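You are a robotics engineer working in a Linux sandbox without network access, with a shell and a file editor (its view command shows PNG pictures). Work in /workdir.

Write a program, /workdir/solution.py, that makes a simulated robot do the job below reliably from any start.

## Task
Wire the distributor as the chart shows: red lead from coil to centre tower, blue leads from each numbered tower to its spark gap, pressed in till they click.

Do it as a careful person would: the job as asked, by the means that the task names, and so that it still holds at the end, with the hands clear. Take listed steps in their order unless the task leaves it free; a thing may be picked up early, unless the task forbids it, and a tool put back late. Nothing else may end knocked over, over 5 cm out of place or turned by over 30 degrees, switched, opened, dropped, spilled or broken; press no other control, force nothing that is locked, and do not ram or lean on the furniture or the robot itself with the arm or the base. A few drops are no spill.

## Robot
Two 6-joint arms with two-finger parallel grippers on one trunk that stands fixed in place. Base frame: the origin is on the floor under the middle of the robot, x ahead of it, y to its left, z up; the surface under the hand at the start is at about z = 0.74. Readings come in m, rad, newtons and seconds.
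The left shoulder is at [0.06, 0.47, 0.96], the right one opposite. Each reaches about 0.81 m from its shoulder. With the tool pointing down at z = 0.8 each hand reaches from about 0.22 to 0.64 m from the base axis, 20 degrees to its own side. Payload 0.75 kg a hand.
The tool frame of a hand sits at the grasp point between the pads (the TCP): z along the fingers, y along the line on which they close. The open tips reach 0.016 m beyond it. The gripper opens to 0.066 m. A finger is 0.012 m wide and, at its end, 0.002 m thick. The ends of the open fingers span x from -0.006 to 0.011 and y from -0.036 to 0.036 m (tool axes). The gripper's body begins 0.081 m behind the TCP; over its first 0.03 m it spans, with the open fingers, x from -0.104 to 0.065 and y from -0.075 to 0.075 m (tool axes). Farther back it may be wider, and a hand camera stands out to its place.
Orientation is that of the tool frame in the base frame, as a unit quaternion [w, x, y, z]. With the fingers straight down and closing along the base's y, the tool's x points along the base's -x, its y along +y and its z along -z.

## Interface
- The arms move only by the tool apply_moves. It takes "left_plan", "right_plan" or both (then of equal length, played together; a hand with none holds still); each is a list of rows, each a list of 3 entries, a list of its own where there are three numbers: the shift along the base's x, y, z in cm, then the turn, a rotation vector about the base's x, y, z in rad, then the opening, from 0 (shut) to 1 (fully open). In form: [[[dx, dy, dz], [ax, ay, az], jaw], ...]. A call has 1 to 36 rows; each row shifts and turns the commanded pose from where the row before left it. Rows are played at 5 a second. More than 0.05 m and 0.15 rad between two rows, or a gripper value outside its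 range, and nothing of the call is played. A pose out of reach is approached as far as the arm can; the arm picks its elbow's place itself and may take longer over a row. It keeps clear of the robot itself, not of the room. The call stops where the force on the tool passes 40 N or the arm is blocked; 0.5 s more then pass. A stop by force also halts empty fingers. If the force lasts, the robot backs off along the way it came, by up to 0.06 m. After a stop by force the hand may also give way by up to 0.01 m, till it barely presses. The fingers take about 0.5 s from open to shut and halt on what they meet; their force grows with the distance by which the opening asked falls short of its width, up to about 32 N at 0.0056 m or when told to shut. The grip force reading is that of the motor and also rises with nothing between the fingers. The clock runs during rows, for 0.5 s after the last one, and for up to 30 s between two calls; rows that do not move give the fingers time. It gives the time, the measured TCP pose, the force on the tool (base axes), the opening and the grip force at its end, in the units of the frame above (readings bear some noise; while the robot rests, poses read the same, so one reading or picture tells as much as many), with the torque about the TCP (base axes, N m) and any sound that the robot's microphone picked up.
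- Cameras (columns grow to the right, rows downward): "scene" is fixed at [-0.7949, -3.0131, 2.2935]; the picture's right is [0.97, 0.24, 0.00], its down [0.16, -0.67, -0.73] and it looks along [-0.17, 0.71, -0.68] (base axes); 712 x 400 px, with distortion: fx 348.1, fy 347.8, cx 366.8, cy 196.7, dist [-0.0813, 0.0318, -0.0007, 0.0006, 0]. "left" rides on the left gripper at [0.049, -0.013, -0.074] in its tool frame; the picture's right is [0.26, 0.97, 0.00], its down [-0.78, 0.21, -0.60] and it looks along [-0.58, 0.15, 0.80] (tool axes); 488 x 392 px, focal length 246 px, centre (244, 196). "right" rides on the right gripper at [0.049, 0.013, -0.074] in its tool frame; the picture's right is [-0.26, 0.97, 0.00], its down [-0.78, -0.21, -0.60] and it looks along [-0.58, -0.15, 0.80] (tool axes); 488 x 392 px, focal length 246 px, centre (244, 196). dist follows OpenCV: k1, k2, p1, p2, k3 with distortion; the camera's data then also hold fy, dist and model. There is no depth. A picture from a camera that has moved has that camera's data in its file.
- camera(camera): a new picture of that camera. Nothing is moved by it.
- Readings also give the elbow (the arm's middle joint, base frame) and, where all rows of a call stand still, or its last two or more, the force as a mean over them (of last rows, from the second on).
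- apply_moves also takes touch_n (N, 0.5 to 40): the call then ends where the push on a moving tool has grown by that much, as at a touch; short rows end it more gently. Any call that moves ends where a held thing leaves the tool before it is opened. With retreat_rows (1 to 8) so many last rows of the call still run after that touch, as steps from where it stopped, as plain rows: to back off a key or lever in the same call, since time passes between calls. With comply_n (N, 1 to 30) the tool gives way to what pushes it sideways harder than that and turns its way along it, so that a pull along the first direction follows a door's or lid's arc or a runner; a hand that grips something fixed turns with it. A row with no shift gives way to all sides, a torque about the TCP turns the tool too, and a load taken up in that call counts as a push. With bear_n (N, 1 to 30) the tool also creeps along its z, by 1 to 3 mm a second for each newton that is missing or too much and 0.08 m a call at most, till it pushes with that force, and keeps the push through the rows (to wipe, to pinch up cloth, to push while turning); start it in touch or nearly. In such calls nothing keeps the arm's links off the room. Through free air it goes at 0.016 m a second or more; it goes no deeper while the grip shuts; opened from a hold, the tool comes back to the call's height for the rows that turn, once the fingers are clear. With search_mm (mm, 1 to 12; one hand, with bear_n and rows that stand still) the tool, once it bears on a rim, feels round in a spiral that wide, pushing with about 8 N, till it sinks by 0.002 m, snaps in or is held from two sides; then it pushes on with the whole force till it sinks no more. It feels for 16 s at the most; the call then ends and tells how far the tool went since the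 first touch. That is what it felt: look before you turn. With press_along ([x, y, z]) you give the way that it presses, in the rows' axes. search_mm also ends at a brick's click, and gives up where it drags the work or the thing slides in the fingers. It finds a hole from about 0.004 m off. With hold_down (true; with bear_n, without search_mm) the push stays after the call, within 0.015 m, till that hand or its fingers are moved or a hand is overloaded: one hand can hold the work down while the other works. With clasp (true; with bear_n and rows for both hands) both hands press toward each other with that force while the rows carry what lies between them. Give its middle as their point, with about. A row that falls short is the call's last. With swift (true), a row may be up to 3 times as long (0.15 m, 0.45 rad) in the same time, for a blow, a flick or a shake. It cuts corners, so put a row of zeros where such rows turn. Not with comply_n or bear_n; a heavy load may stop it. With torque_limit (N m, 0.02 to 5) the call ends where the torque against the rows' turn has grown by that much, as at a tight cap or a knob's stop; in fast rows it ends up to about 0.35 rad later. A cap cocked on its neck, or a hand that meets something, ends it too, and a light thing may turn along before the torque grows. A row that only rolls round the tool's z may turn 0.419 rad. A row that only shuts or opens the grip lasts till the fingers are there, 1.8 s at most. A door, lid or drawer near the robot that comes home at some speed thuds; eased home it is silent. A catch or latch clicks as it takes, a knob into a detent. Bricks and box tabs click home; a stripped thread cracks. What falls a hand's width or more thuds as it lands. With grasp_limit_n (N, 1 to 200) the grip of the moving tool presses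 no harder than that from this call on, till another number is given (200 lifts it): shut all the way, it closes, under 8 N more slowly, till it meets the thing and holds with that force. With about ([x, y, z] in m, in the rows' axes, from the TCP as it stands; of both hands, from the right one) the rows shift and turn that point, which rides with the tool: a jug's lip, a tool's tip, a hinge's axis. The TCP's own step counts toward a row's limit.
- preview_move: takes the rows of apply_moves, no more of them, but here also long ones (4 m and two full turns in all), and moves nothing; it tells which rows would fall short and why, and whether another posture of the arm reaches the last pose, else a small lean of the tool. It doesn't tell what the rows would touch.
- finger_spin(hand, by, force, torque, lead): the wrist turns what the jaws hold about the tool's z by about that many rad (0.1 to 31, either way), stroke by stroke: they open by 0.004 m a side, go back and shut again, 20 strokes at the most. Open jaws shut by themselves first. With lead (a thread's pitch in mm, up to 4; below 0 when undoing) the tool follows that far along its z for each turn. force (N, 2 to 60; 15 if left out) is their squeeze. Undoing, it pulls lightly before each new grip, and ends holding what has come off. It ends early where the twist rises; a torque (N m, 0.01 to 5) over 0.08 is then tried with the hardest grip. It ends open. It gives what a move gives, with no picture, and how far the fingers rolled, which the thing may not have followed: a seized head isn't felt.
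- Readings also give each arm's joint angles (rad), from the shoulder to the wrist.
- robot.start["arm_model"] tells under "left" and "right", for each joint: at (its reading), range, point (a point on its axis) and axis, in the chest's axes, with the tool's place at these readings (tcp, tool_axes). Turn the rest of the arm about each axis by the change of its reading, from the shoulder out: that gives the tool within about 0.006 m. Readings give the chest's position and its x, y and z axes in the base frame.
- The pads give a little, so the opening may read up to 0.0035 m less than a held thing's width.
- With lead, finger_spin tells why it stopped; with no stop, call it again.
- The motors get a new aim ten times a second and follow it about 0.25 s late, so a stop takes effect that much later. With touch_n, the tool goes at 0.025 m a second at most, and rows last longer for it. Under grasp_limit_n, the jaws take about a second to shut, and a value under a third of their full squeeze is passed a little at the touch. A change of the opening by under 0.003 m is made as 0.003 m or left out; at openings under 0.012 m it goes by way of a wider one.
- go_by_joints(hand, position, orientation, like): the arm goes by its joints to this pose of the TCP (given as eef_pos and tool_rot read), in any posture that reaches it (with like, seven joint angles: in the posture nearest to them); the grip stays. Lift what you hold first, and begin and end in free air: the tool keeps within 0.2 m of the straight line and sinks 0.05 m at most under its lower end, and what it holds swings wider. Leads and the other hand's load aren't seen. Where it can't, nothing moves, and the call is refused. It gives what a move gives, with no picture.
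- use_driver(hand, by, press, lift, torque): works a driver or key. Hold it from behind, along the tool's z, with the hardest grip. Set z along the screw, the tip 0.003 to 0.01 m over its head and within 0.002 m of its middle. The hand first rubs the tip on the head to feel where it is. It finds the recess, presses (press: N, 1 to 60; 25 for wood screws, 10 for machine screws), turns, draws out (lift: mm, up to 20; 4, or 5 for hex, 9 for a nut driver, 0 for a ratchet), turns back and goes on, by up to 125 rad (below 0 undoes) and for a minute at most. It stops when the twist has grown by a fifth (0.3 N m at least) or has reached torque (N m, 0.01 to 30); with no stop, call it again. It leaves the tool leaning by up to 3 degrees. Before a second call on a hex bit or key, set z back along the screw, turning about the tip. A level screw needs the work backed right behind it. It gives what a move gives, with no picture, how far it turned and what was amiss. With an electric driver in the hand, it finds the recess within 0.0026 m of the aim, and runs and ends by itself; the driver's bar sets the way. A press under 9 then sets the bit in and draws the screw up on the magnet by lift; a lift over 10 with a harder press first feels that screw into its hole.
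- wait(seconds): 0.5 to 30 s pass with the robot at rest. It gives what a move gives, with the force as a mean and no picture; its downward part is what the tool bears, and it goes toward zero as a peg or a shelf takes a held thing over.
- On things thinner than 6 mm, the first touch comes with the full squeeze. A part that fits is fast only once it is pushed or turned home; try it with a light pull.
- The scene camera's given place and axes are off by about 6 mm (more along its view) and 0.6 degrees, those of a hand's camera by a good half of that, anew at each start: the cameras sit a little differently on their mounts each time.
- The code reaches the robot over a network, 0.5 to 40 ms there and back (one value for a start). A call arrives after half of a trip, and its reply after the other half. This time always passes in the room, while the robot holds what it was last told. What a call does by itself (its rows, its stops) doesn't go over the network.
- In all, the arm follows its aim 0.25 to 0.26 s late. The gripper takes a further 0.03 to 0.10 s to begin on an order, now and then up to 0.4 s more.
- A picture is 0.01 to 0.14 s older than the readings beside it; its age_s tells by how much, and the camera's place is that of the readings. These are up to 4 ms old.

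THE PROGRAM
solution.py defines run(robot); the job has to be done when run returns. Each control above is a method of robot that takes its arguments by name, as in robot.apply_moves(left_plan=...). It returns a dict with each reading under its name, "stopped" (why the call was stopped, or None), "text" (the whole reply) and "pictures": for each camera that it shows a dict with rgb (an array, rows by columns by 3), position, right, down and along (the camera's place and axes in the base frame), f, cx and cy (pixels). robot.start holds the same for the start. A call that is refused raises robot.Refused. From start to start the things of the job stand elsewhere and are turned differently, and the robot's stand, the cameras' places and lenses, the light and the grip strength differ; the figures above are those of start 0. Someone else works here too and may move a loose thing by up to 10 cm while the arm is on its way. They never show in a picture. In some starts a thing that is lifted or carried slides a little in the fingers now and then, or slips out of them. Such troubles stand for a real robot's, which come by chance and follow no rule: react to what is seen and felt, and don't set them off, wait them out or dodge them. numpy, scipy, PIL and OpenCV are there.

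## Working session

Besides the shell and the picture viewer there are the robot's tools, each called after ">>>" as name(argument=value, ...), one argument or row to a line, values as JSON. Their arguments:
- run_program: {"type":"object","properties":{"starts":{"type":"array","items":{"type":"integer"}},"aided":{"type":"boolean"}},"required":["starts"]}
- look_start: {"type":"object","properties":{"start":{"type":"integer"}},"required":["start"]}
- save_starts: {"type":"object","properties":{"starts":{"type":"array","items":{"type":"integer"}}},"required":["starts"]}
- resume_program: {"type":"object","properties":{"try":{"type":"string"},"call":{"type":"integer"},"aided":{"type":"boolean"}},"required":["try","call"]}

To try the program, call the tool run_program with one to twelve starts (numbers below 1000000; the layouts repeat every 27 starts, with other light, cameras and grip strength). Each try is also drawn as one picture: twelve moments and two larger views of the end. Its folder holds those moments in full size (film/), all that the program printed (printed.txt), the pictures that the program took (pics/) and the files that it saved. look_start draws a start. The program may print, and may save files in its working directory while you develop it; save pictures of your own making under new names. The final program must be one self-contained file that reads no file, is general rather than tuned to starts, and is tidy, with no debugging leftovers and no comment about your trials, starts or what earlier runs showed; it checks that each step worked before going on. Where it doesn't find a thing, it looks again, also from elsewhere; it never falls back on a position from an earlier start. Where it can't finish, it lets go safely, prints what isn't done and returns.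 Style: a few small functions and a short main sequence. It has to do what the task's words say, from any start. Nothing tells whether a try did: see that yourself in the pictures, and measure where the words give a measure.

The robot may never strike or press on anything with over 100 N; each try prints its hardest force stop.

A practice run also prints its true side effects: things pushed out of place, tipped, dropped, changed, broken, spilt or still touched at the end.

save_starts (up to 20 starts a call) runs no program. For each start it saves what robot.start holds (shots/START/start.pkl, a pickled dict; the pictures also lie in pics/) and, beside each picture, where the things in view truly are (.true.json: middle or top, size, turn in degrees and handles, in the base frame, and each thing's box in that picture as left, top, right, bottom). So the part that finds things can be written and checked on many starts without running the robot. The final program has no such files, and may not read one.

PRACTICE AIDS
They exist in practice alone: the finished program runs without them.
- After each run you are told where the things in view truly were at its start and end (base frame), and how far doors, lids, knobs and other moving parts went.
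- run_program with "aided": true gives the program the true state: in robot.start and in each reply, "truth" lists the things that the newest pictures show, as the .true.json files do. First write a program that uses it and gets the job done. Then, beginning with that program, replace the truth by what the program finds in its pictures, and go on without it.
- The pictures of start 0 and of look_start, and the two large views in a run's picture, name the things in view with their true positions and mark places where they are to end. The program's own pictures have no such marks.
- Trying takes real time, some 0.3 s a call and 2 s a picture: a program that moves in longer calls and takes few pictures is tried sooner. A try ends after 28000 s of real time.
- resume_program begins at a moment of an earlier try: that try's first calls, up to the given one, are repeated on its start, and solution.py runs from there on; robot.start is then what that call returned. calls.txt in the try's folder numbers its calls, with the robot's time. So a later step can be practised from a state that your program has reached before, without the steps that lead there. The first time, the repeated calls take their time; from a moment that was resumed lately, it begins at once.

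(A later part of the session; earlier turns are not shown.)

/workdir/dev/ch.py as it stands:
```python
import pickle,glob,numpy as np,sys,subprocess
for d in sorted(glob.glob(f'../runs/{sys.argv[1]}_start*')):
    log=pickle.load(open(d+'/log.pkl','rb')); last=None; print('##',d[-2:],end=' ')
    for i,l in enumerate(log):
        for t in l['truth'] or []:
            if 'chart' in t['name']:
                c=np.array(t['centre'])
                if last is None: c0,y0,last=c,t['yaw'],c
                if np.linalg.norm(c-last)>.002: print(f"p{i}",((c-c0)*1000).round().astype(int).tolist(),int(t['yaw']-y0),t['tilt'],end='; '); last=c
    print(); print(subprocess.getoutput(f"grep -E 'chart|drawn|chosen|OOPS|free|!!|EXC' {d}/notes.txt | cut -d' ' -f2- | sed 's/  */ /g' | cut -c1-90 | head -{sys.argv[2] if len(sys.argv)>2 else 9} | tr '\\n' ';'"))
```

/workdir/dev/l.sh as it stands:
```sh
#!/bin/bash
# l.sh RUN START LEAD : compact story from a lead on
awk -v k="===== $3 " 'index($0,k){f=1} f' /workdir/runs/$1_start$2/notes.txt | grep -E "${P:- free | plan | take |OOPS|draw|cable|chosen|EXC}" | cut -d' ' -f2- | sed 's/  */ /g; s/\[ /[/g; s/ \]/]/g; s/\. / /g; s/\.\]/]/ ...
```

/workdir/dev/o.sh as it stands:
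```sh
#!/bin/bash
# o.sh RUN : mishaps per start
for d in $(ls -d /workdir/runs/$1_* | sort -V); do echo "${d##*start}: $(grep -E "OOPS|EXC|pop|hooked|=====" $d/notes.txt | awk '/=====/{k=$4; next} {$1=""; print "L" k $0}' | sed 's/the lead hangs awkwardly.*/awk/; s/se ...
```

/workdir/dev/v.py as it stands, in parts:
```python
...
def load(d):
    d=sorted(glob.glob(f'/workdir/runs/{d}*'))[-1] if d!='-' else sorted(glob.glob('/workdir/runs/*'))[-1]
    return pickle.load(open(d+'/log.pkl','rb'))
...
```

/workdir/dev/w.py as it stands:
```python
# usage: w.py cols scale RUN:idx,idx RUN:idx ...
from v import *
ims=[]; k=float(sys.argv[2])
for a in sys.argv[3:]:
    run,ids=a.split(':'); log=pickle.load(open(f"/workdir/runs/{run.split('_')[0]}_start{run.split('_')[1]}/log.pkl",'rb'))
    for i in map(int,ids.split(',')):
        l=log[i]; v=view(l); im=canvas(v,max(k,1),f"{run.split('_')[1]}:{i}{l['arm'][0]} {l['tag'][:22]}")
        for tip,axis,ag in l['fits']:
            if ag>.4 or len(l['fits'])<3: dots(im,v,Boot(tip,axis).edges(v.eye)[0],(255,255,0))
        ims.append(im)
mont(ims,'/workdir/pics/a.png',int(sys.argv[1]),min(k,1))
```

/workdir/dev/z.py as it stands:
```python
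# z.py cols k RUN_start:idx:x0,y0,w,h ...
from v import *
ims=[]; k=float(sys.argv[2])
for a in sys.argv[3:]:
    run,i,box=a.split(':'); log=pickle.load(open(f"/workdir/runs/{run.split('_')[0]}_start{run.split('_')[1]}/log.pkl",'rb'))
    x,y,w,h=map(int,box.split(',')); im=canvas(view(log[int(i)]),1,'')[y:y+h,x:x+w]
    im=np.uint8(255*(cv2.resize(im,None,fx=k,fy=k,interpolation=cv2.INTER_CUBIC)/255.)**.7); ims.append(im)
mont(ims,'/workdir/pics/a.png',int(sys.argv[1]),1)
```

>>> run_program(
  starts=[35,145,39,41,43,127,47,76,55,90],
  aided=true,
)

```text
start 35: the program ran to its end; ended at 1516 s after 864 calls; force stops 0; side effects: none; picture: runs/051_start35/film.png
truly, at the start (base frame, m): red ignition lead middle [0.447, 0.319, 0.745]; lead boot middle [0.356, 0.347, 0.748], turned -116.0 degrees; lead boot middle [0.336, 0.312, 0.748], turned -114.0 degrees; blue ignition lead middle [0.418, 0.454, 0.744]; lead boot middle [0.312, 0.519, 0.748], turned -111.0 degrees; lead boot middle [0.296, 0.478, 0.748], turned -111.0 degrees; blue ignition lead middle [0.456, -0.055, 0.746]; lead boot middle [0.346, -0.01, 0.75], turned 61.0 degrees; lead boot middle [0.336, -0.035, 0.748], turned 86.0 degrees; blue ignition lead middle [0.495, -0.153, 0.744]; lead boot middle [0.371, -0.159, 0.748], turned -77.0 degrees; lead boot middle [0.381, -0.202, 0.748], turned -77.0 degrees; blue ignition lead middle [0.532, -0.224, 0.744]; lead boot middle [0.418, -0.272, 0.748], turned -57.0 degrees; lead boot middle [0.441, -0.309, 0.748], turned -57.0 degrees
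truly, at the end (base frame, m): red ignition lead middle [0.555, 0.197, 0.99]; lead boot middle [0.53, 0.15, 0.901], turned -95.0 degrees; lead boot middle [0.53, 0.254, 0.898], turned -172.0 degrees; blue ignition lead middle [0.449, 0.157, 0.969]; lead boot middle [0.553, 0.174, 0.895], turned -113.0 degrees; lead boot middle [0.418, 0.165, 0.832], turned -150.0 degrees; blue ignition lead middle [0.464, 0.078, 0.974]; lead boot middle [0.553, 0.125, 0.896], turned 122.0 degrees; lead boot middle [0.418, 0.059, 0.831], turned 165.0 degrees; blue ignition lead middle [0.448, 0.056, 0.972]; lead boot middle [0.418, 0.006, 0.831], turned -53.0 degrees; lead boot middle [0.506, 0.125, 0.895], turned -34.0 degrees; blue ignition lead middle [0.463, 0.122, 0.975]; lead boot middle [0.505, 0.174, 0.896], turned -99.0 degrees; lead boot middle [0.418, 0.112, 0.831], turned -11.0 degrees
All five leads are in.

start 145: the program ran to its end; ended at 1354 s after 784 calls; force stops 0; side effects: none; picture: runs/051_start145/film.png
truly, at the start (base frame, m): red ignition lead middle [0.394, 0.331, 0.744]; lead boot middle [0.313, 0.385, 0.748], turned -128.0 degrees; lead boot middle [0.286, 0.35, 0.748], turned -127.0 degrees; blue ignition lead middle [0.515, 0.425, 0.745]; lead boot middle [0.397, 0.461, 0.748], turned -99.0 degrees; lead boot middle [0.392, 0.421, 0.749], turned -95.0 degrees; blue ignition lead middle [0.416, -0.067, 0.744]; lead boot middle [0.292, -0.049, 0.748], turned -84.0 degrees; lead boot middle [0.296, -0.093, 0.748], turned -84.0 degrees; blue ignition lead middle [0.514, -0.227, 0.744]; lead boot middle [0.392, -0.202, 0.748], turned -91.0 degrees; lead boot middle [0.391, -0.246, 0.748], turned -91.0 degrees; blue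 ignition lead middle [0.506, -0.315, 0.744]; lead boot middle [0.383, -0.296, 0.748], turned -89.0 degrees; lead boot middle [0.384, -0.34, 0.748], turned -89.0 degrees
truly, at the end (base frame, m): red ignition lead middle [0.504, 0.194, 0.99]; lead boot middle [0.48, 0.149, 0.901], turned -101.0 degrees; lead boot middle [0.48, 0.255, 0.898], turned 177.0 degrees; blue ignition lead middle [0.405, 0.153, 0.973]; lead boot middle [0.503, 0.174, 0.895], turned -129.0 degrees; lead boot middle [0.368, 0.165, 0.832], turned -149.0 degrees; blue ignition lead middle [0.423, 0.086, 0.976]; lead boot middle [0.368, 0.059, 0.831], turned -15.0 degrees; lead boot middle [0.504, 0.126, 0.895], turned -23.0 degrees; blue ignition lead middle [0.384, 0.132, 0.967]; lead boot middle [0.456, 0.174, 0.895], turned 38.0 degrees; lead boot middle [0.368, 0.112, 0.831], turned -11.0 degrees; blue ignition lead middle [0.396, 0.056, 0.976]; lead boot middle [0.368, 0.006, 0.831], turned 19.0 degrees; lead boot middle [0.456, 0.126, 0.895], turned 8.0 degrees
All five leads are in.

start 39: the program ran to its end; ended at 1652 s after 920 calls; force stops 0; side effects: none; picture: runs/051_start39/film.png
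truly, at the start (base frame, m): red ignition lead middle [0.525, 0.236, 0.744]; lead boot middle [0.436, 0.283, 0.748], turned -119.0 degrees; lead boot middle [0.415, 0.244, 0.748], turned -119.0 degrees; blue ignition lead middle [0.489, 0.355, 0.744]; lead boot middle [0.369, 0.389, 0.748], turned -96.0 degrees; lead boot middle [0.365, 0.346, 0.748], turned -96.0 degrees; blue ignition lead middle [0.422, -0.159, 0.745]; lead boot middle [0.324, -0.085, 0.748], turned -92.0 degrees; lead boot middle [0.323, -0.129, 0.748], turned -92.0 degrees; blue ignition lead middle [0.421, -0.275, 0.744]; lead boot middle [0.307, -0.226, 0.748], turned -103.0 degrees; lead boot middle [0.297, -0.269, 0.748], turned -103.0 degrees; blue ignition lead middle [0.47, -0.416, 0.744]; lead boot middle [0.37, -0.343, 0.748], turned -116.0 degrees; lead boot middle [0.35, -0.382, 0.748], turned -116.0 degrees
truly, at the end (base frame, m): red ignition lead middle [0.553, 0.094, 0.991]; lead boot middle [0.53, 0.05, 0.901], turned -97.0 degrees; lead boot middle [0.53, 0.154, 0.898], turned -179.0 degrees; blue ignition lead middle [0.468, 0.055, 0.974]; lead boot middle [0.554, 0.074, 0.895], turned -77.0 degrees; lead boot middle [0.418, 0.065, 0.831], turned -121.0 degrees; blue ignition lead middle [0.492, -0.057, 0.957]; lead boot middle [0.418, -0.093, 0.831], turned -11.0 degrees; lead boot middle [0.506, 0.026, 0.895], turned -9.0 degrees; blue ignition lead middle [0.448, 0.025, 0.971]; lead boot middle [0.505, 0.074, 0.895], turned -58.0 degrees; lead boot middle [0.418, 0.012, 0.831], turned 15.0 degrees; blue ignition lead middle [0.468, -0.011, 0.976]; lead boot middle [0.418, -0.041, 0.831], turned -15.0 degrees; lead boot middle [0.554, 0.026, 0.895], turned -19.0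 degrees
All five leads are in.

start 41: the program ran to its end; ended at 1173 s after 723 calls; force stops 0; side effects: none; picture: runs/051_start41/film.png
truly, at the start (base frame, m): red ignition lead middle [0.32, 0.267, 0.744]; lead boot middle [0.22, 0.229, 0.748], turned -57.0 degrees; lead boot middle [0.244, 0.192, 0.748], turned -57.0 degrees; blue ignition lead middle [0.377, 0.475, 0.744]; lead boot middle [0.262, 0.429, 0.748], turned -58.0 degrees; lead boot middle [0.285, 0.391, 0.748], turned -58.0 degrees; blue ignition lead middle [0.451, -0.157, 0.745]; lead boot middle [0.325, -0.176, 0.748], turned -57.0 degrees; lead boot middle [0.349, -0.213, 0.748], turned -57.0 degrees; blue ignition lead middle [0.419, -0.265, 0.744]; lead boot middle [0.289, -0.273, 0.748], turned -73.0 degrees; lead boot middle [0.337, -0.37, 0.752], turned -50.0 degrees; blue ignition lead middle [0.342, -0.325, 0.746]
truly, at the end (base frame, m): red ignition lead middle [0.437, 0.098, 1.002]; lead boot middle [0.43, 0.154, 0.899], turned -150.0 degrees; lead boot middle [0.43, 0.05, 0.901], turned -150.0 degrees; blue ignition lead middle [0.378, 0.041, 0.972]; lead boot middle [0.454, 0.074, 0.895], turned -144.0 degrees; lead boot middle [0.318, 0.065, 0.831], turned -126.0 degrees; blue ignition lead middle [0.353, 0.016, 0.968]; lead boot middle [0.318, 0.012, 0.831], turned -51.0 degrees; lead boot middle [0.406, 0.074, 0.895], turned -107.0 degrees; blue ignition lead middle [0.346, -0.044, 0.976]; lead boot middle [0.318, -0.094, 0.831], turned 19.0 degrees; lead boot middle [0.406, 0.026, 0.895], turned 18.0 degrees; blue ignition lead middle [0.368, -0.013, 0.975]; lead boot middle [0.318, -0.041, 0.831], turned -45.0 degrees; lead boot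 middle [0.453, 0.026, 0.895], turned -33.0 degrees
All five leads are in.

start 43: the program ran to its end; ended at 1205 s after 733 calls; force stops 0; side effects: none; picture: runs/051_start43/film.png
truly, at the start (base frame, m): red ignition lead middle [0.344, 0.338, 0.744]; lead boot middle [0.237, 0.338, 0.748], turned -78.0 degrees; lead boot middle [0.246, 0.295, 0.748], turned -79.0 degrees; blue ignition lead middle [0.491, 0.499, 0.744]; lead boot middle [0.37, 0.472, 0.748], turned -67.0 degrees; lead boot middle [0.387, 0.431, 0.748], turned -67.0 degrees; blue ignition lead middle [0.39, -0.096, 0.748]; lead boot middle [0.275, -0.061, 0.748], turned -61.0 degrees; lead boot middle [0.3, -0.109, 0.749], turned -55.0 degrees; blue ignition lead middle [0.483, -0.261, 0.744]; lead boot middle [0.364, -0.226, 0.748], turned -96.0 degrees; lead boot middle [0.359, -0.27, 0.748], turned -96.0 degrees; blue ignition lead middle [0.454, -0.376, 0.744]; lead boot middle [0.332, -0.354, 0.748], turned -90.0 degrees; lead boot middle [0.332, -0.398, 0.748], turned -90.0 degrees; wiring chart middle [0.701, 0.06, 0.873], turned -109.0 degrees
truly, at the end (base frame, m): red ignition lead middle [0.488, 0.149, 1.002]; lead boot middle [0.48, 0.205, 0.898], turned -140.0 degrees; lead boot middle [0.48, 0.1, 0.901], turned -128.0 degrees; blue ignition lead middle [0.432, 0.079, 0.963]; lead boot middle [0.503, 0.124, 0.895], turned -91.0 degrees; lead boot middle [0.369, 0.114, 0.831], turned -120.0 degrees; blue ignition lead middle [0.417, 0.05, 0.946]; lead boot middle [0.368, 0.063, 0.831], turned -48.0 degrees; lead boot middle [0.456, 0.124, 0.895], turned -102.0 degrees; blue ignition lead middle [0.417, 0.04, 0.976]; lead boot middle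 [0.368, 0.009, 0.831], turned -10.0 degrees; lead boot middle [0.504, 0.076, 0.895], turned -10.0 degrees; blue ignition lead middle [0.4, 0.006, 0.976]; lead boot middle [0.368, -0.044, 0.831], turned -17.0 degrees; lead boot middle [0.456, 0.075, 0.895], turned -19.0 degrees
All five leads are in.

start 127: the program ran to its end; ended at 1662 s after 959 calls; force stops 0; side effects: none; picture: runs/051_start127/film.png
truly, at the start (base frame, m): red ignition lead middle [0.381, 0.114, 0.745]; lead boot middle [0.292, 0.13, 0.748], turned -109.0 degrees; lead boot middle [0.277, 0.088, 0.748], turned -107.0 degrees; blue ignition lead middle [0.489, 0.247, 0.747]; lead boot middle [0.404, 0.336, 0.749], turned -126.0 degrees; lead boot middle [0.376, 0.301, 0.749], turned -125.0 degrees; blue ignition lead middle [0.536, -0.348, 0.747]; lead boot middle [0.43, -0.289, 0.748], turned -111.0 degrees; lead boot middle [0.431, -0.291, 0.765], turned -128.0 degrees; blue ignition lead middle [0.486, -0.389, 0.746]; lead boot middle [0.362, -0.376, 0.748], turned -85.0 degrees; lead boot middle [0.367, -0.431, 0.748], turned -81.0 degrees; blue ignition lead middle [0.498, -0.467, 0.744]; lead boot middle [0.378, -0.499, 0.748], turned -65.0 degrees; lead boot middle [0.396, -0.539, 0.748], turned -65.0 degrees; wiring chart middle [0.664, 0.006, 0.874], turned -86.0 degrees
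truly, at the end (base frame, m): red ignition lead middle [0.513, 0.0, 0.982]; lead boot middle [0.48, -0.05, 0.901], turned -124.0 degrees; lead boot middle [0.48, 0.054, 0.898], turned -176.0 degrees; blue ignition lead middle [0.415, -0.049, 0.967]; lead boot middle [0.369, -0.035, 0.832], turned -85.0 degrees; lead boot middle [0.503, -0.026, 0.895], turned -42.0 degrees; blue ignition lead middle [0.416, -0.1, 0.976]; lead boot middle [0.368, -0.141, 0.832], turned -21.0 degrees; lead boot middle [0.504, -0.074, 0.895], turned -18.0 degrees; blue ignition lead middle [0.437, -0.163, 0.947]; lead boot middle [0.456, -0.075, 0.895], turned -18.0 degrees; lead boot middle [0.368, -0.194, 0.831], turned 19.0 degrees; blue ignition lead middle [0.41, -0.084, 0.969]; lead boot middle [0.456, -0.026, 0.895], turned 19.0 degrees; lead boot middle [0.368, -0.088, 0.831], turned -6.0 degrees
All five leads are in.

start 47: the program ran to its end; ended at 1161 s after 698 calls; force stops 0; side effects: none; picture: runs/051_start47/film.png
truly, at the start (base frame, m): red ignition lead middle [0.324, 0.197, 0.744]; lead boot middle [0.246, 0.182, 0.748], turned -101.0 degrees; lead boot middle [0.238, 0.139, 0.748], turned -100.0 degrees; blue ignition lead middle [0.511, 0.381, 0.744]; lead boot middle [0.391, 0.413, 0.748], turned -95.0 degrees; lead boot middle [0.388, 0.369, 0.748], turned -95.0 degrees; blue ignition lead middle [0.374, -0.162, 0.744]; lead boot middle [0.248, -0.169, 0.748], turned -63.0 degrees; lead boot middle [0.268, -0.208, 0.748], turned -62.0 degrees; blue ignition lead middle [0.455, -0.29, 0.744]; lead boot middle [0.331, -0.283, 0.748], turned -83.0 degrees; lead boot middle [0.336, -0.326, 0.748], turned -83.0 degrees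; blue ignition lead middle [0.419, -0.379, 0.744]; lead boot middle [0.302, -0.42, 0.748], turned -60.0 degrees; lead boot middle [0.323, -0.458, 0.748], turned -60.0 degrees
truly, at the end (base frame, m): red ignition lead middle [0.508, 0.09, 0.986]; lead boot middle [0.48, 0.05, 0.901], turned -87.0 degrees; lead boot middle [0.48, 0.154, 0.898], turned -172.0 degrees; blue ignition lead middle [0.429, 0.04, 0.971]; lead boot middle [0.504, 0.074, 0.895], turned -146.0 degrees; lead boot middle [0.368, 0.065, 0.831], turned -125.0 degrees; blue ignition lead middle [0.403, 0.012, 0.967]; lead boot middle [0.368, 0.012, 0.831], turned -55.0 degrees; lead boot middle [0.456, 0.074, 0.895], turned -114.0 degrees; blue ignition lead middle [0.417, -0.007, 0.976]; lead boot middle [0.368, -0.041, 0.831], turned -17.0 degrees; lead boot middle [0.504, 0.026, 0.895], turned -8.0 degrees; blue ignition lead middle [0.395, -0.044, 0.976]; lead boot middle [0.368, -0.094, 0.831], turned 24.0 degrees; lead boot middle [0.456, 0.026, 0.895], turned 23.0 degrees
All five leads are in.

start 76: the program ran to its end; ended at 1474 s after 852 calls; force stops 1, the hardest at 45 N; side effects: none; picture: runs/051_start76/film.png
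truly, at the start (base frame, m): red ignition lead middle [0.542, 0.276, 0.744]; lead boot middle [0.434, 0.287, 0.748], turned -84.0 degrees; lead boot middle [0.44, 0.243, 0.748], turned -84.0 degrees; blue ignition lead middle [0.568, 0.344, 0.744]; lead boot middle [0.452, 0.385, 0.748], turned -99.0 degrees; lead boot middle [0.443, 0.342, 0.748], turned -99.0 degrees; blue ignition lead middle [0.408, -0.127, 0.788]; lead boot middle [0.303, -0.122, 0.749], turned -72.0 degrees; lead boot middle [0.31, -0.168, 0.75], turned -77.0 degrees; blue ignition lead middle [0.447, -0.208, 0.744]; lead boot middle [0.323, -0.206, 0.748], turned -81.0 degrees; lead boot middle [0.33, -0.249, 0.748], turned -81.0 degrees; blue ignition lead middle [0.562, -0.449, 0.744]; lead boot middle [0.468, -0.369, 0.748], turned -120.0 degrees; lead boot middle [0.446, -0.407, 0.748], turned -120.0 degrees
truly, at the end (base frame, m): red ignition lead middle [0.536, 0.099, 1.002]; lead boot middle [0.53, 0.154, 0.898], turned -145.0 degrees; lead boot middle [0.53, 0.05, 0.901], turned -147.0 degrees; blue ignition lead middle [0.47, 0.033, 0.967]; lead boot middle [0.553, 0.074, 0.895], turned -135.0 degrees; lead boot middle [0.418, 0.065, 0.831], turned -121.0 degrees; blue ignition lead middle [0.456, -0.056, 0.947]; lead boot middle [0.506, 0.026, 0.895], turned -63.0 degrees; lead boot middle [0.418, -0.093, 0.831], turned -22.0 degrees; blue ignition lead middle [0.452, 0.013, 0.963]; lead boot middle [0.418, 0.012, 0.831], turned -56.0 degrees; lead boot middle [0.506, 0.074, 0.895], turned -107.0 degrees; blue ignition lead middle [0.469, -0.01, 0.976]; lead boot middle [0.418, -0.041, 0.831], turned -10.0 degrees; lead boot middle [0.554, 0.026, 0.895], turned -19.0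 degrees
All five leads are in.

start 55: the program ran to its end; ended at 1352 s after 819 calls; force stops 0; side effects: none; picture: runs/051_start55/film.png
truly, at the start (base frame, m): red ignition lead middle [0.476, 0.228, 0.744]; lead boot middle [0.377, 0.269, 0.748], turned -101.0 degrees; lead boot middle [0.369, 0.226, 0.748], turned -101.0 degrees; blue ignition lead middle [0.357, 0.259, 0.75]; lead boot middle [0.247, 0.222, 0.748], turned -76.0 degrees; lead boot middle [0.258, 0.179, 0.748], turned -75.0 degrees; blue ignition lead middle [0.356, -0.158, 0.778]; lead boot middle [0.263, -0.213, 0.749], turned -55.0 degrees; lead boot middle [0.285, -0.25, 0.75], turned -59.0 degrees; blue ignition lead middle [0.461, -0.28, 0.744]; lead boot middle [0.343, -0.319, 0.748], turned -61.0 degrees; lead boot middle [0.364, -0.358, 0.748], turned -61.0 degrees; blue ignition lead middle [0.506, -0.437, 0.744]; lead boot middle [0.382, -0.422, 0.748], turned -87.0 degrees; lead boot middle [0.385, -0.466, 0.748], turned -87.0 degrees
truly, at the end (base frame, m): red ignition lead middle [0.486, 0.052, 1.002]; lead boot middle [0.48, 0.105, 0.898], turned -149.0 degrees; lead boot middle [0.48, 0.001, 0.901], turned -126.0 degrees; blue ignition lead middle [0.432, 0.001, 0.974]; lead boot middle [0.503, 0.024, 0.896], turned -113.0 degrees; lead boot middle [0.369, 0.014, 0.831], turned -111.0 degrees; blue ignition lead middle [0.432, 0.01, 0.897]; lead boot middle [0.456, 0.024, 0.896], turned 147.0 degrees; lead boot middle [0.368, -0.038, 0.831], turned -63.0 degrees; blue ignition lead middle [0.417, -0.059, 0.976]; lead boot middle [0.368, -0.091, 0.831], turned 0.0 degrees; lead boot middle [0.504, -0.024, 0.895], turned 10.0 degrees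; blue ignition lead middle [0.396, -0.095, 0.976]; lead boot middle [0.368, -0.144, 0.831], turned 21.0 degrees; lead boot middle [0.456, -0.024, 0.895], turned 18.0 degrees
All five leads are in.

start 90: the program ran to its end; ended at 2119 s after 1192 calls; force stops 0; side effects: wj lead a on the floor; wj lead b on the floor; picture: runs/051_start90/film.png
truly, at the start (base frame, m): red ignition lead middle [0.283, 0.31, 0.744]; blue ignition lead middle [0.457, 0.426, 0.744]; lead boot middle [0.373, 0.517, 0.748], turned -127.0 degrees; lead boot middle [0.346, 0.482, 0.748], turned -127.0 degrees; blue ignition lead middle [0.314, 0.007, 0.793]; blue ignition lead middle [0.363, -0.159, 0.744]; lead boot middle [0.24, -0.178, 0.748], turned -71.0 degrees; lead boot middle [0.254, -0.22, 0.748], turned -71.0 degrees; blue ignition lead middle [0.416, -0.377, 0.744]; lead boot middle [0.306, -0.319, 0.748], turned -108.0 degrees; lead boot middle [0.293, -0.361, 0.748], turned -108.0 degrees
truly, at the end (base frame, m): red ignition lead middle [0.459, 0.193, 0.986]; lead boot middle [0.43, 0.15, 0.901], turned -104.0 degrees; lead boot middle [0.43, 0.254, 0.898], turned -180.0 degrees; blue ignition lead middle [0.344, 0.151, 0.963]; lead boot middle [0.453, 0.174, 0.895], turned -122.0 degrees; blue ignition lead middle [0.363, 0.111, 0.962]; lead boot middle [0.406, 0.174, 0.895], turned -106.0 degrees; blue ignition lead middle [0.368, 0.089, 0.976]; lead boot middle [0.454, 0.126, 0.895], turned -14.0 degrees
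Stopped: the lead from the gap 4 to the tower 4 won't go in
Not wired: tower 4, gap 4
```

```bash
cd /workdir; dev/o.sh 051; W=100 N=50 P=' free | plan | take |OOPS|draw|cable|chosen|EXC|entry|hook|face|thud' dev/l.sh 051 90 2; cd dev; python3 ch.py 051
```

```text
35: L0 p17 awk;L1 p69 awk;L1 p112 hk;L1 p112 hk;L3 p174 awk;
39: L1 p65 awk;L3 p188 awk;L4 p242 awk;
41: 
43: 
47: 
55: L1 p128 hk;L1 p128 hk;L1 p128 hk;L1 p128 hk;L2 p156 there is no room for the left hand 2nd/take_loose/need_room;L2 p160 left arm did not get through its move (fell short) 2nd/take_loose/travel;
76: L4 p210 awk;L4 p224 right arm stop 1st/put_down/go;
90: L1 p101 hk;L1 p101 hk;L2 p110 awk;L3 p165 awk;L4 p221 no blue lead can be taken fetch;L4 p241 no blue lead can be taken fetch;L4 p261 no blue lead can be taken fetch;L4 p281 no blue lead can be taken fetch;L4 p301 no blue lead can be taken fetch;L4 p321 no blue lead can be taken fetch;L4 p341 no blue lead can be taken fetch;L4 p361 no blue lead can be taken fetch;L4 p381 no blue lead can be taken fetch;L4 p401 no blue lead can be taken fetch;L4 p421 no blue lead can be taken fetch;L4 p441 no blue lead can be taken fetch;
127: L1 p68 awk;L1 p77 awk;L3 p203 awk;L3 p213 awk;L4 p305 hk;
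145: L1 p96 hk;L1 p96 hk;L2 p129 there is no room for the left hand 2nd/take_loose/need_room;
p104 ch [.23 -.032 .744] 30;p110 free [-91 -21 -153] [-.09 .4 .91];p110 plan gap 2 115 $34.54 [-7 -99 43] [-.32 -.25 .91];p110 !! awk;p113 ch [.247 -.17 .747] 38;p120 free [33 -47 -73] [.14 -.19 .97];p120 plan gap 2 15 $10.90 [-88 -70 69] [.5 -.09 .86];p121 entry gap 2 $.22 h 15 w 15;p138 take l [-99 -95 65] [.41 -.05 .91] $3.66 h -24 -.40 30 28;p142 face 84 12 .00;p143 entry tower 2 $.82 h -55 w -55;p156 !! False (heard: thud, thud, thud);p159 ch [.299 -.353 .747] 38;p165 free [-6 64 -88] [-.05 .22 .97];p165 plan gap 3 35 $28.51 [-112 -34 49] [-.14 .18 .97];p165 !! awk;p168 ch [.292 -.123 .746] 38;p174 free [-1 -64 -83] [-.02 -.24 .97];p174 plan gap 3 85 $3.19 [0 -85 41] [.24 -.04 .97];p175 entry gap 3 $.05 h 85 w 85;p188 take r [-1 -81 39] [.17 -.06 .98] $1.50 h 77 .02 38 28;p193 entry tower 3 $1.03 h 70 w 99;p221 !! no blue lead can be taken fetch;p241 !! no blue lead can be taken fetch;p261 !! no blue lead can be taken fetch;p281 !! no blue lead can be taken fetch;p301 !! no blue lead can be taken fetch;p321 !! no blue lead can be taken fetch;p341 !! no blue lead can be taken fetch;p361 !! no blue lead can be taken fetch;p381 !! no blue lead can be taken fetch;p401 !! no blue lead can be taken fetch;p421 !! no blue lead can be taken fetch;p441 !! no blue lead can be taken fetch;
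## 27 p67 [28, -12, -1] -12 0; 
p12 chosen red [0.276 0.086 0.747] 38;p18 free [ -1. 79. -54.] [-0.02 -0.01 1. ];p55 chosen blue [0.373 0.302 0.747] 38;p56 chart legs [3 2];p59 chart 12 4.70 3.90 25.30;p59 chart way [-0.182 0.983 0. ];p59 drawn 10 5;p59 drawn 22 6;p59 drawn 33 7;
## 45 p58 [24, -7, -1] -9 0; 
p11 chosen red [0.289 0.349 0.746] 38;p17 free [ -4. 70. -68.] [-0.04 0.05 1. ];p50 chosen blue [0.402 0.458 0.747] 38;p51 chart legs [3 2];p54 chart 26 11.20 10.60 17.80;p54 chart way [-0.326 0.945 -0. ];p54 drawn 10 4;p54 drawn 24 5;p54 drawn 37 1;
## 35 
p11 chosen red [0.359 0.342 0.747] 30;p17 free [ 13. 18. -27.] [-0.04 -0.28 0.96];p17 OOPS the lead hangs awkwardly from this boot first_end;p20 chosen red [0.331 0.35 0.747] 38;p26 free [ -1. 73. -54.] [-0.02 -0. 1. ];p63 chosen blue [0.314 0.513 0.749] 38;p69 free [ 12. -61. -93.] [-0.01 -0.21 0.98];p69 OOPS the lead hangs awkwardly from this boot first_end;p72 chosen blue [0.284 0.376 0.747] 38;
## 39 
p11 chosen red [0.408 0.246 0.747] 0;p17 chosen red [0.281 0.441 0.746] 38;p23 free [ 0. 66. -70.] [-0.02 0.09 1. ];p58 chosen blue [0.364 0.389 0.747] 38;p65 free [ 17. -64. -94.] [ 0.01 -0.24 0.97];p65 OOPS the lead hangs awkwardly from this boot first_end;p68 chosen blue [0.263 0.289 0.746] 38;p74 free [ 10. 70. -96.] [-0. 0.23 0.97];p115 chosen blue [ 0.32 -0.085 0.747] 0;
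## 41 
p12 chosen red [0.226 0.224 0.745] 38;p18 free [ 12. -43. -35.] [ 0.01 -0.2 0.98];p64 chosen blue [0.29 0.388 0.747] 38;p70 free [ 15. 58. -80.] [0.03 0.21 0.98];p115 chosen blue [ 0.328 -0.176 0.748] 38;p122 free [ -5. -77. -130.] [-0.04 -0.06 1. ];p161 chosen blue [ 0.219 -0.329 0.744] 38;p165 !! False (heard: thud);p167 free [ 15. -69. -110.] [ 0.07 -0.25 0.97];
## 43 
p11 chosen red [0.235 0.34 0.746] 38;p17 free [ -1. -46. -35.] [-0. -0.2 0.98];p58 chosen blue [0.386 0.431 0.747] 38;p65 free [-11. 77. -85.] [-0.07 0.3 0.95];p102 chosen blue [ 0.274 -0.057 0.748] 0;p108 chosen blue [ 0.283 -0.117 0.746] 30;p114 free [ -4. -82. -160.] [-0.08 0.21 0.97];p151 chosen blue [ 0.363 -0.222 0.747] 38;p157 free [ -6. -72. -91.] [-0.06 -0.28 0.96];
## 47 
p12 chosen red [0.232 0.138 0.747] 30;p18 free [ 3. 70. -89.] [-0.02 -0.19 0.98];p55 chosen blue [0.381 0.37 0.747] 38;p62 free [ -0. 64. -83.] [-0.04 0.23 0.97];p97 chosen blue [ 0.245 -0.169 0.748] 0;p103 chosen blue [ 0.246 -0.159 0.747] 38;p110 free [ 3. -71. -122.] [-0.01 -0.03 1. ];p149 chosen blue [ 0.329 -0.28 0.747] 38;p155 free [ 16. -60. -85.] [ 0.06 -0.19 0.98];
## 55 
p12 chosen blue [0.258 0.178 0.747] 38;p18 chosen red [0.376 0.263 0.747] 38;p24 free [ 3. -44. -34.] [-0.03 -0.2 0.98];p89 chosen blue [0.285 0.326 0.745] 38;p96 free [ -3. 78. -127.] [0.01 0.06 1. ];p131 chosen blue [ 0.29 -0.245 0.745] 22;p140 free [ -45. 57. -142.] [0.2 0.11 0.97];p156 OOPS there is no room for the left hand second_end/take_loose/need_room;p160 !! False (left hand oor: row 8 (row 8: the arm would meet the robot's body; short by ;
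## 76 
p11 chosen red [0.435 0.278 0.747] 38;p17 free [ 3. -43. -38.] [-0.04 -0.21 0.98];p48 chosen blue [0.442 0.334 0.747] 38;p54 free [ 15. 63. -87.] [0. 0.25 0.97];p93 chosen blue [ 0.299 -0.127 0.747] 0;p99 chosen blue [ 0.317 -0.21 0.747] 38;p105 free [ -4. -62. -85.] [-0.03 -0.25 0.97];p144 chosen blue [ 0.461 -0.372 0.747] 38;p150 free [ -6. -69. -85.] [-0.05 -0.23 0.97];
## 90 
p12 chosen red [0.208 0.238 0.748] 38;p18 free [ -1. 73. -83.] [-0.04 -0.05 1. ];p59 chosen blue [0.345 0.487 0.747] 38;p65 free [ -0. 63. -87.] [-0.02 0.22 0.97];p104 chosen blue [ 0.23 -0.032 0.744] 30;p110 free [ -91. -21. -153.] [-0.09 0.4 0.91];p110 OOPS the lead hangs awkwardly from this boot first_end;p113 chosen blue [ 0.247 -0.17 0.747] 38;p120 free [ 33. -47. -73.] [ 0.14 -0.19 0.97];
```

```bash
cd /workdir && awk '{p=substr($2,2)+0} p>=110 && p<=113 || p>=155&&p<=159' runs/051_start90/notes.txt | cut -c1-200; cd dev; python3 - <<'E'
import pickle,numpy as np
log=pickle.load(open('../runs/051_start90/log.pkl','rb'))
for i in (110,111,112,113,130,145,150,155,156,157): print(i,log[i]['arm'],log[i]['call'],[np.round(t['centre'],2).tolist() for t in log[i]['truth'] or [] if 'boot' in t['name'] and t['centre'][1]<-.2])
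E
python3 w.py 3 1 051_90:103,110,111,112,157,158
```

```text
c332 p110 seen ((1.92 0.92) (-9 0.97) (-9 0.95) (1.63 0.89)) pairs (3.07 -0.78 -12.67)
c333 p110 free [ -91.  -21. -153.] [-0.09  0.4   0.91]
c333 p110 plan gap 2 115 cost 34.54 [ -7. -99.  43.] [-0.32 -0.25  0.91]
c341 p110 OOPS the lead hangs awkwardly from this boot first_end
c341 p110   at [ -13. -422.  142.] [-0.382  0.001 -0.924] [0.4 0.4 1.7 0.2 1.4 0.4] [ 1.6  0.6 -2.5] [-0.01  0.08 -0.01]
c347 p110 ===== 2 4 619.70
c353 p113 ((blue [ 0.314 -0.312] -18 0.00 0 0 4) (blue [ 0.247 -0.17 ] 19 0.00 -1 1 0.58) (blue [ 0.258 -0.207] 17 0.00 1 1 0.58))
c353 p113 chosen blue [ 0.247 -0.17   0.747] 38
c476 p156   off [ -0.6   0.6 -14.1] [ 1.2 -0.6] 73 0.63
c488 p156 ===== 3 6 843.80
c490 p156 !! False (heard: thud, thud, thud)
c495 p159 ((blue [ 0.312 -0.311] -18 0.00 -1 1 0.14) (blue [ 0.299 -0.353] -17 0.00 1 1 0.14))
c495 p159 chosen blue [ 0.299 -0.353  0.747] 38
110 left 332 [[0.25, -0.22, 0.75], [0.31, -0.32, 0.75], [0.29, -0.36, 0.75]]
111 right 349 [[0.18, -0.35, 0.95], [0.26, -0.37, 0.94], [0.25, -0.22, 0.75], [0.31, -0.32, 0.75], [0.29, -0.36, 0.75]]
112 right 351 [[0.26, -0.22, 0.95], [0.25, -0.22, 0.75], [0.31, -0.32, 0.75], [0.29, -0.36, 0.75]]
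113 right 353 [[0.25, -0.22, 0.75], [0.31, -0.32, 0.75], [0.29, -0.36, 0.75]]
130 left 400 [[0.31, -0.32, 0.75], [0.29, -0.36, 0.75]]
145 left 453 []
150 right 459 [[0.31, -0.32, 0.75], [0.29, -0.36, 0.75]]
155 left 475 [[0.31, -0.32, 0.75]]
156 right 476 [[0.31, -0.32, 0.75]]
157 right 491 [[0.24, -0.62, 0.01], [0.31, -0.32, 0.75], [0.29, -0.36, 0.75]]
```

View /workdir/pics/a.png

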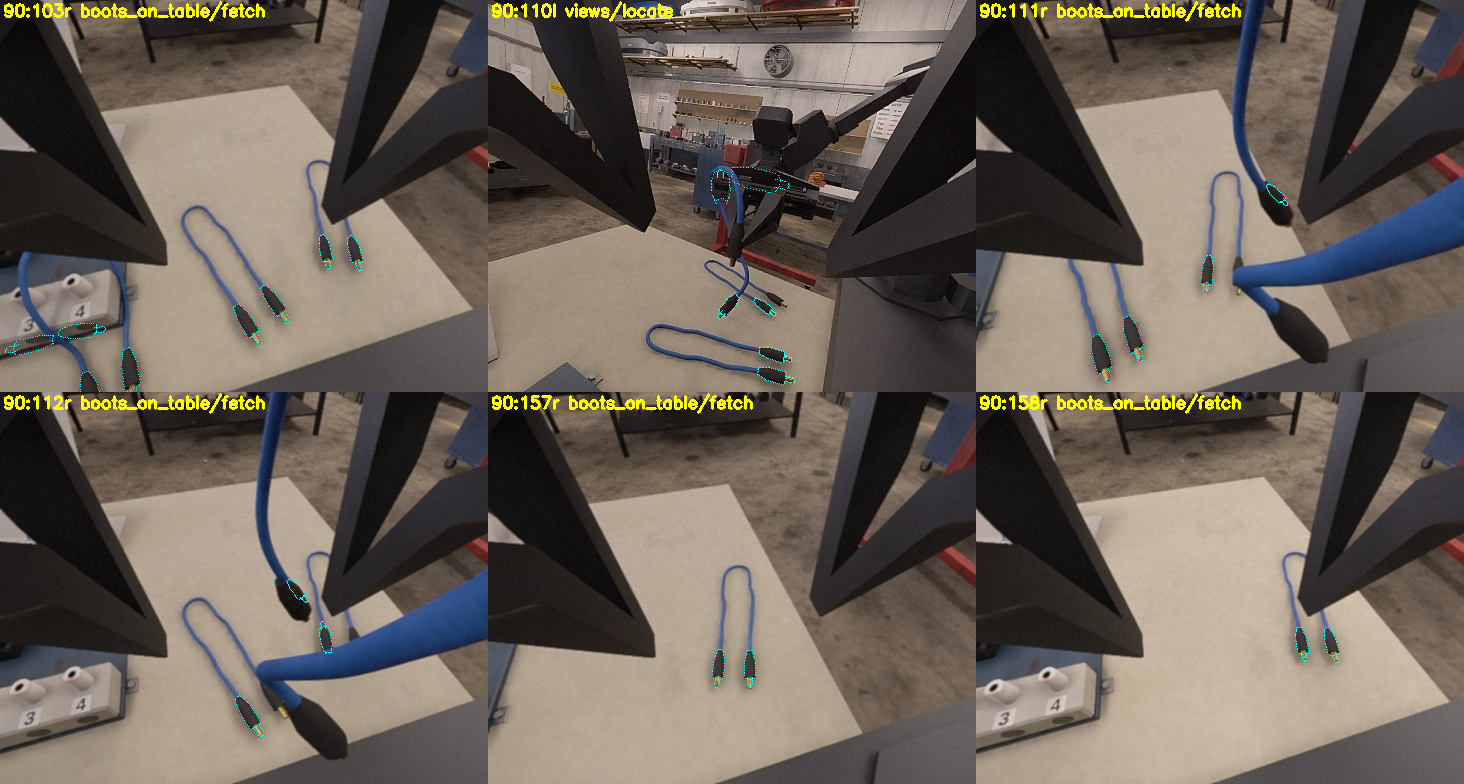

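```bash
cd /workdir && for s in 35 145 55 90; do echo "# $s"; awk '/===== 1 3/{f=1} /===== 2 /{f=0} f' runs/051_start$s/notes.txt | grep -E "held|entry|hooked" | cut -d' ' -f3- | cut -c1-100; done; grep -A3 hooked runs/051_start127/notes.txt | cut -c1-100;  grep -B6 -A3 "OOPS the right" runs/051_start76/notes.txt | cut -c1-160; cd dev; python3 w.py 4 0.75 051_35:112 051_145:96 051_55:128 051_90:101
```

```text
# 35
held [-0.1 -0.1  7.4] [-0.87  -0.039 -0.491] 15.50
entry tower 1 cost 10.72 h -21 w -21
hooked 0.09 0 [ 2. -3. 27.] 0.95 -18
hooked 0.05 -0.60 [ 7.  9. 11.] 0.03 -20
# 145
held [ 0.3 -0.2  7.2] [-0.865  0.034 -0.5  ] 16.10
entry tower 1 cost 7.22 h -25 w -25
hooked 0.09 0 [ 2. -3. 28.] 1.01 -22
hooked 0.09 0 [  2. -12.  30.] 1.85 -5
# 55
held [ 1.3 -0.8  8.3] [-0.861  0.007 -0.509] 16.00
entry tower 1 cost 3.55 h -29 w -29
hooked 0.07 0 [-1. -2. 11.] 0.26 -28
hooked 0.05 -0.60 [ 2.  0. 13.] -0.04 -28
hooked 0.03 0.69 [-5. -3. 10.] 0.38 -29
hooked 0.03 -0.79 [ 2.  1. 13.] -0.15 -28
# 90
held [-0.5  1.1  7.6] [-0.874  0.002 -0.486] 15.40
entry tower 1 cost 7.77 h -28 w -28
hooked 0.09 0 [ 3. -4. 29.] 1.28 -25
hooked 0.09 0 [  3. -10.  29.] 1.86 -9
c936 p305 hooked 0.07 0 [-7. -1. 12.] 0.27 106
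c937 p305   out 0.03 0.60 [-1. -4.  1.] 0.14 96
c938 p305   out 0.05 0.60 [-2. -4.  1.] -0.08 103
c939 p305   out 0.07 0.60 [-1. -3.  1.] -0.09 103
c670 p222 seen () pairs ()
c672 p223 seen ((2.13 0.90)) pairs ()
c674 p224 seen ((2.14 0.98)) pairs (4.19)
c675 p224 free [-30. -20. -17.] [ 0.38 -0.17  0.91]
c675 p224 plan gap 4 115 cost 6.73 [ -33. -150.   75.] [-0.01  0.42  0.91]
c680 p224 !! False (stopped in row 3 (right hand): the force on the tool passed its limit at 45 N ; the commanded pose is now the measured one)
c680 p224 OOPS the right arm did not get through its move (stopped in row 3 first_end/put_down/go/move/follow/command
c680 p224   at [-182. -272.   37.] [-0.633  0.008 -0.774] [0.6 0.7 1.8 0.4 1.3 0.4] [1.6 0.4 2.6] [ 0.05  0.01 -0.01]
c694 p224 ===== 4 8 1222.40
c700 p227 ((blue [ 0.28  -0.218] -13 0.63 -1 13 2.23) (blue [ 0.288 -0.244] -2 0.99 1 13 2.23))
```

View /workdir/pics/a.png

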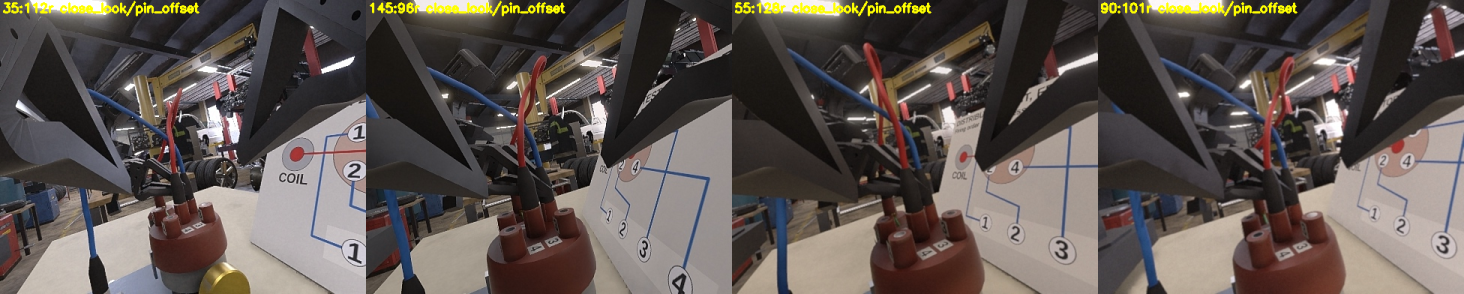

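```bash
cd /workdir/dev; W=100 N=14 ./l.sh 046 33 2; W=100 N=14 ./l.sh 045 6 2; python3 w.py 3 1 050_60:103,163,169,172,173,178
```

```text
p122 ch [.332 -.373 .747] 38;p128 free [14 -63 -84] [.05 -.2 .98];p128 plan gap 2 40 $11.96 [-91 -97 65] [.53 .06 .84];p142 take l [-97 -87 68] [.43 -.04 .9] $3.87 h 2 -.43 30 28;p167 ch [.268 -.119 .747] 38;p174 free [9 21 -169] [.21 -.38 .9];p174 plan tower 3 80 $30.73 [45 -72 120] [.39 .5 .78];p174 !! awk;p177 ch [.347 -.265 .745] 38;p183 free [-15 31 -120] [.2 -.53 .82];p183 plan tower 3 95 $28.06 [44 -73 113] [.46 .46 .76];p183 !! awk;p187 ch [.42 -.101 .745] 38;p190 !! right arm stop fetch/lift_lead/go;
p94 ch [.331 -.376 .746] 38;p100 free [-13 -71 -92] [-.04 -.26 .97];p100 plan gap 2 40 $13.51 [-93 -115 62] [.45 -.07 .89];p116 take l [-44 -83 77] [.25 .11 .96] $8.11 h -7 -.24 30 28;p135 ch [.268 -.121 .748] 38;p142 free [6 21 -167] [.29 -.39 .87];p142 plan tower 3 80 $31.51 [45 -71 118] [.4 .53 .75];p142 !! awk;p145 ch [.313 -.276 .748] 38;p152 free [0 -73 -140] [-.06 -.08 1];p152 plan gap 3 45 $8.06 [-12 -129 44] [.01 -.1 1];p168 take r [-44 -169 30] [.41 .14 .9] $2.18 h 104 -.03 30 28;p191 ch [.363 -.193 .747] 38;p192 EXC ValueError('zero-size array to reduction operation maximum which has no identity') (wire fe;
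```

View /workdir/pics/a.png

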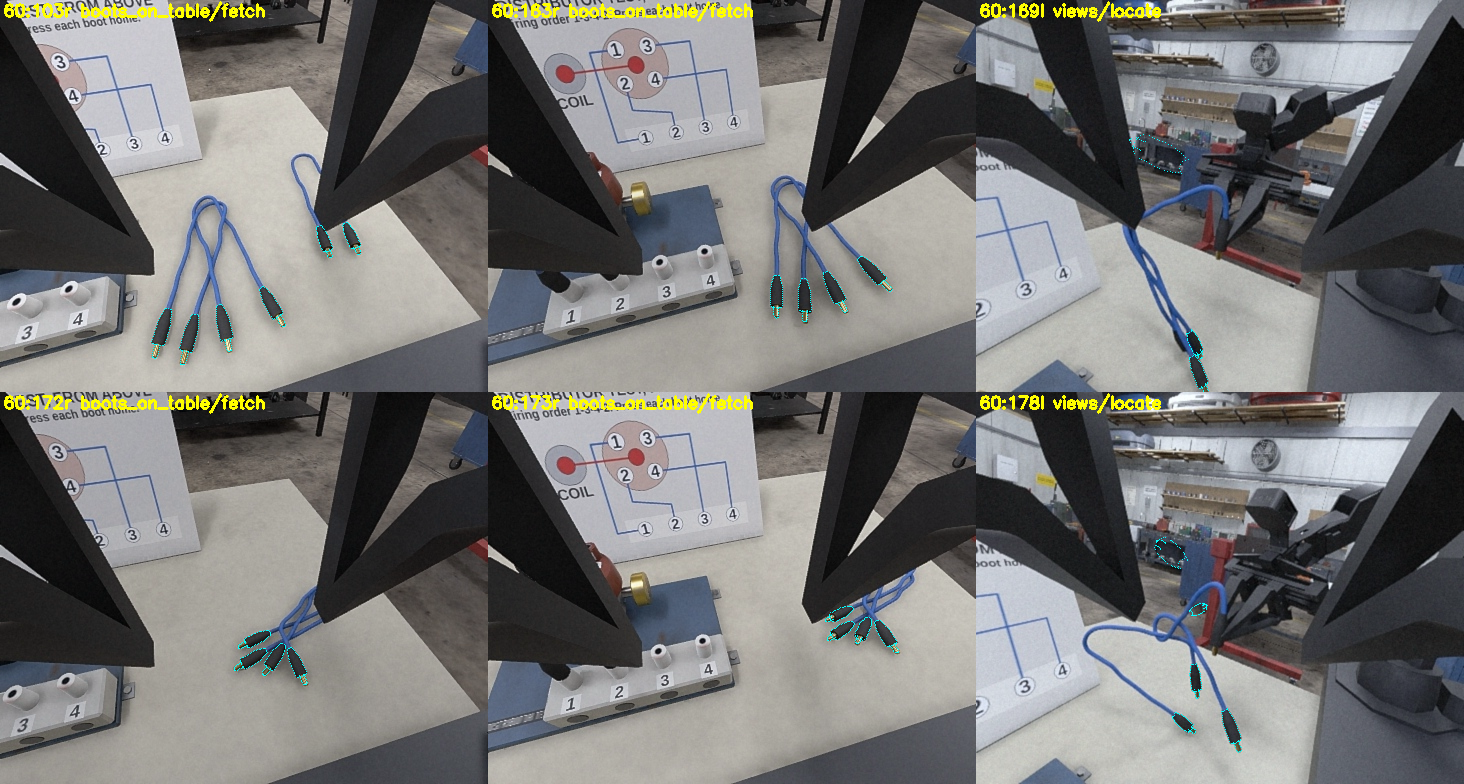

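```bash
cd /workdir/dev; python3 z.py 3 5 050_60:103:150,180,110,130 050_60:163:265,160,100,130 050_60:102:30,150,130,150 2>&1 | tail -1; grep -E "p10[34] " ../runs/050_start60/notes.txt | cut -c1-420
```

```text
c304 p104 ((blue [ 0.327 -0.376] -8 0.00 -1 0 0.20) (blue [ 0.32  -0.421] -8 0.00 1 0 0.20) (blue [ 0.251 -0.16 ] -24 0.13 1 0 0.74) (blue [ 0.258 -0.269] 14 0.00 1 -4 2.53) (blue [ 0.265 -0.125] -22 0.00 -1 0 0.74) (blue [ 0.25  -0.203] 3 0.00 -1 -4 2.53))
c304 p104 chosen blue [ 0.327 -0.376  0.747] 38
```

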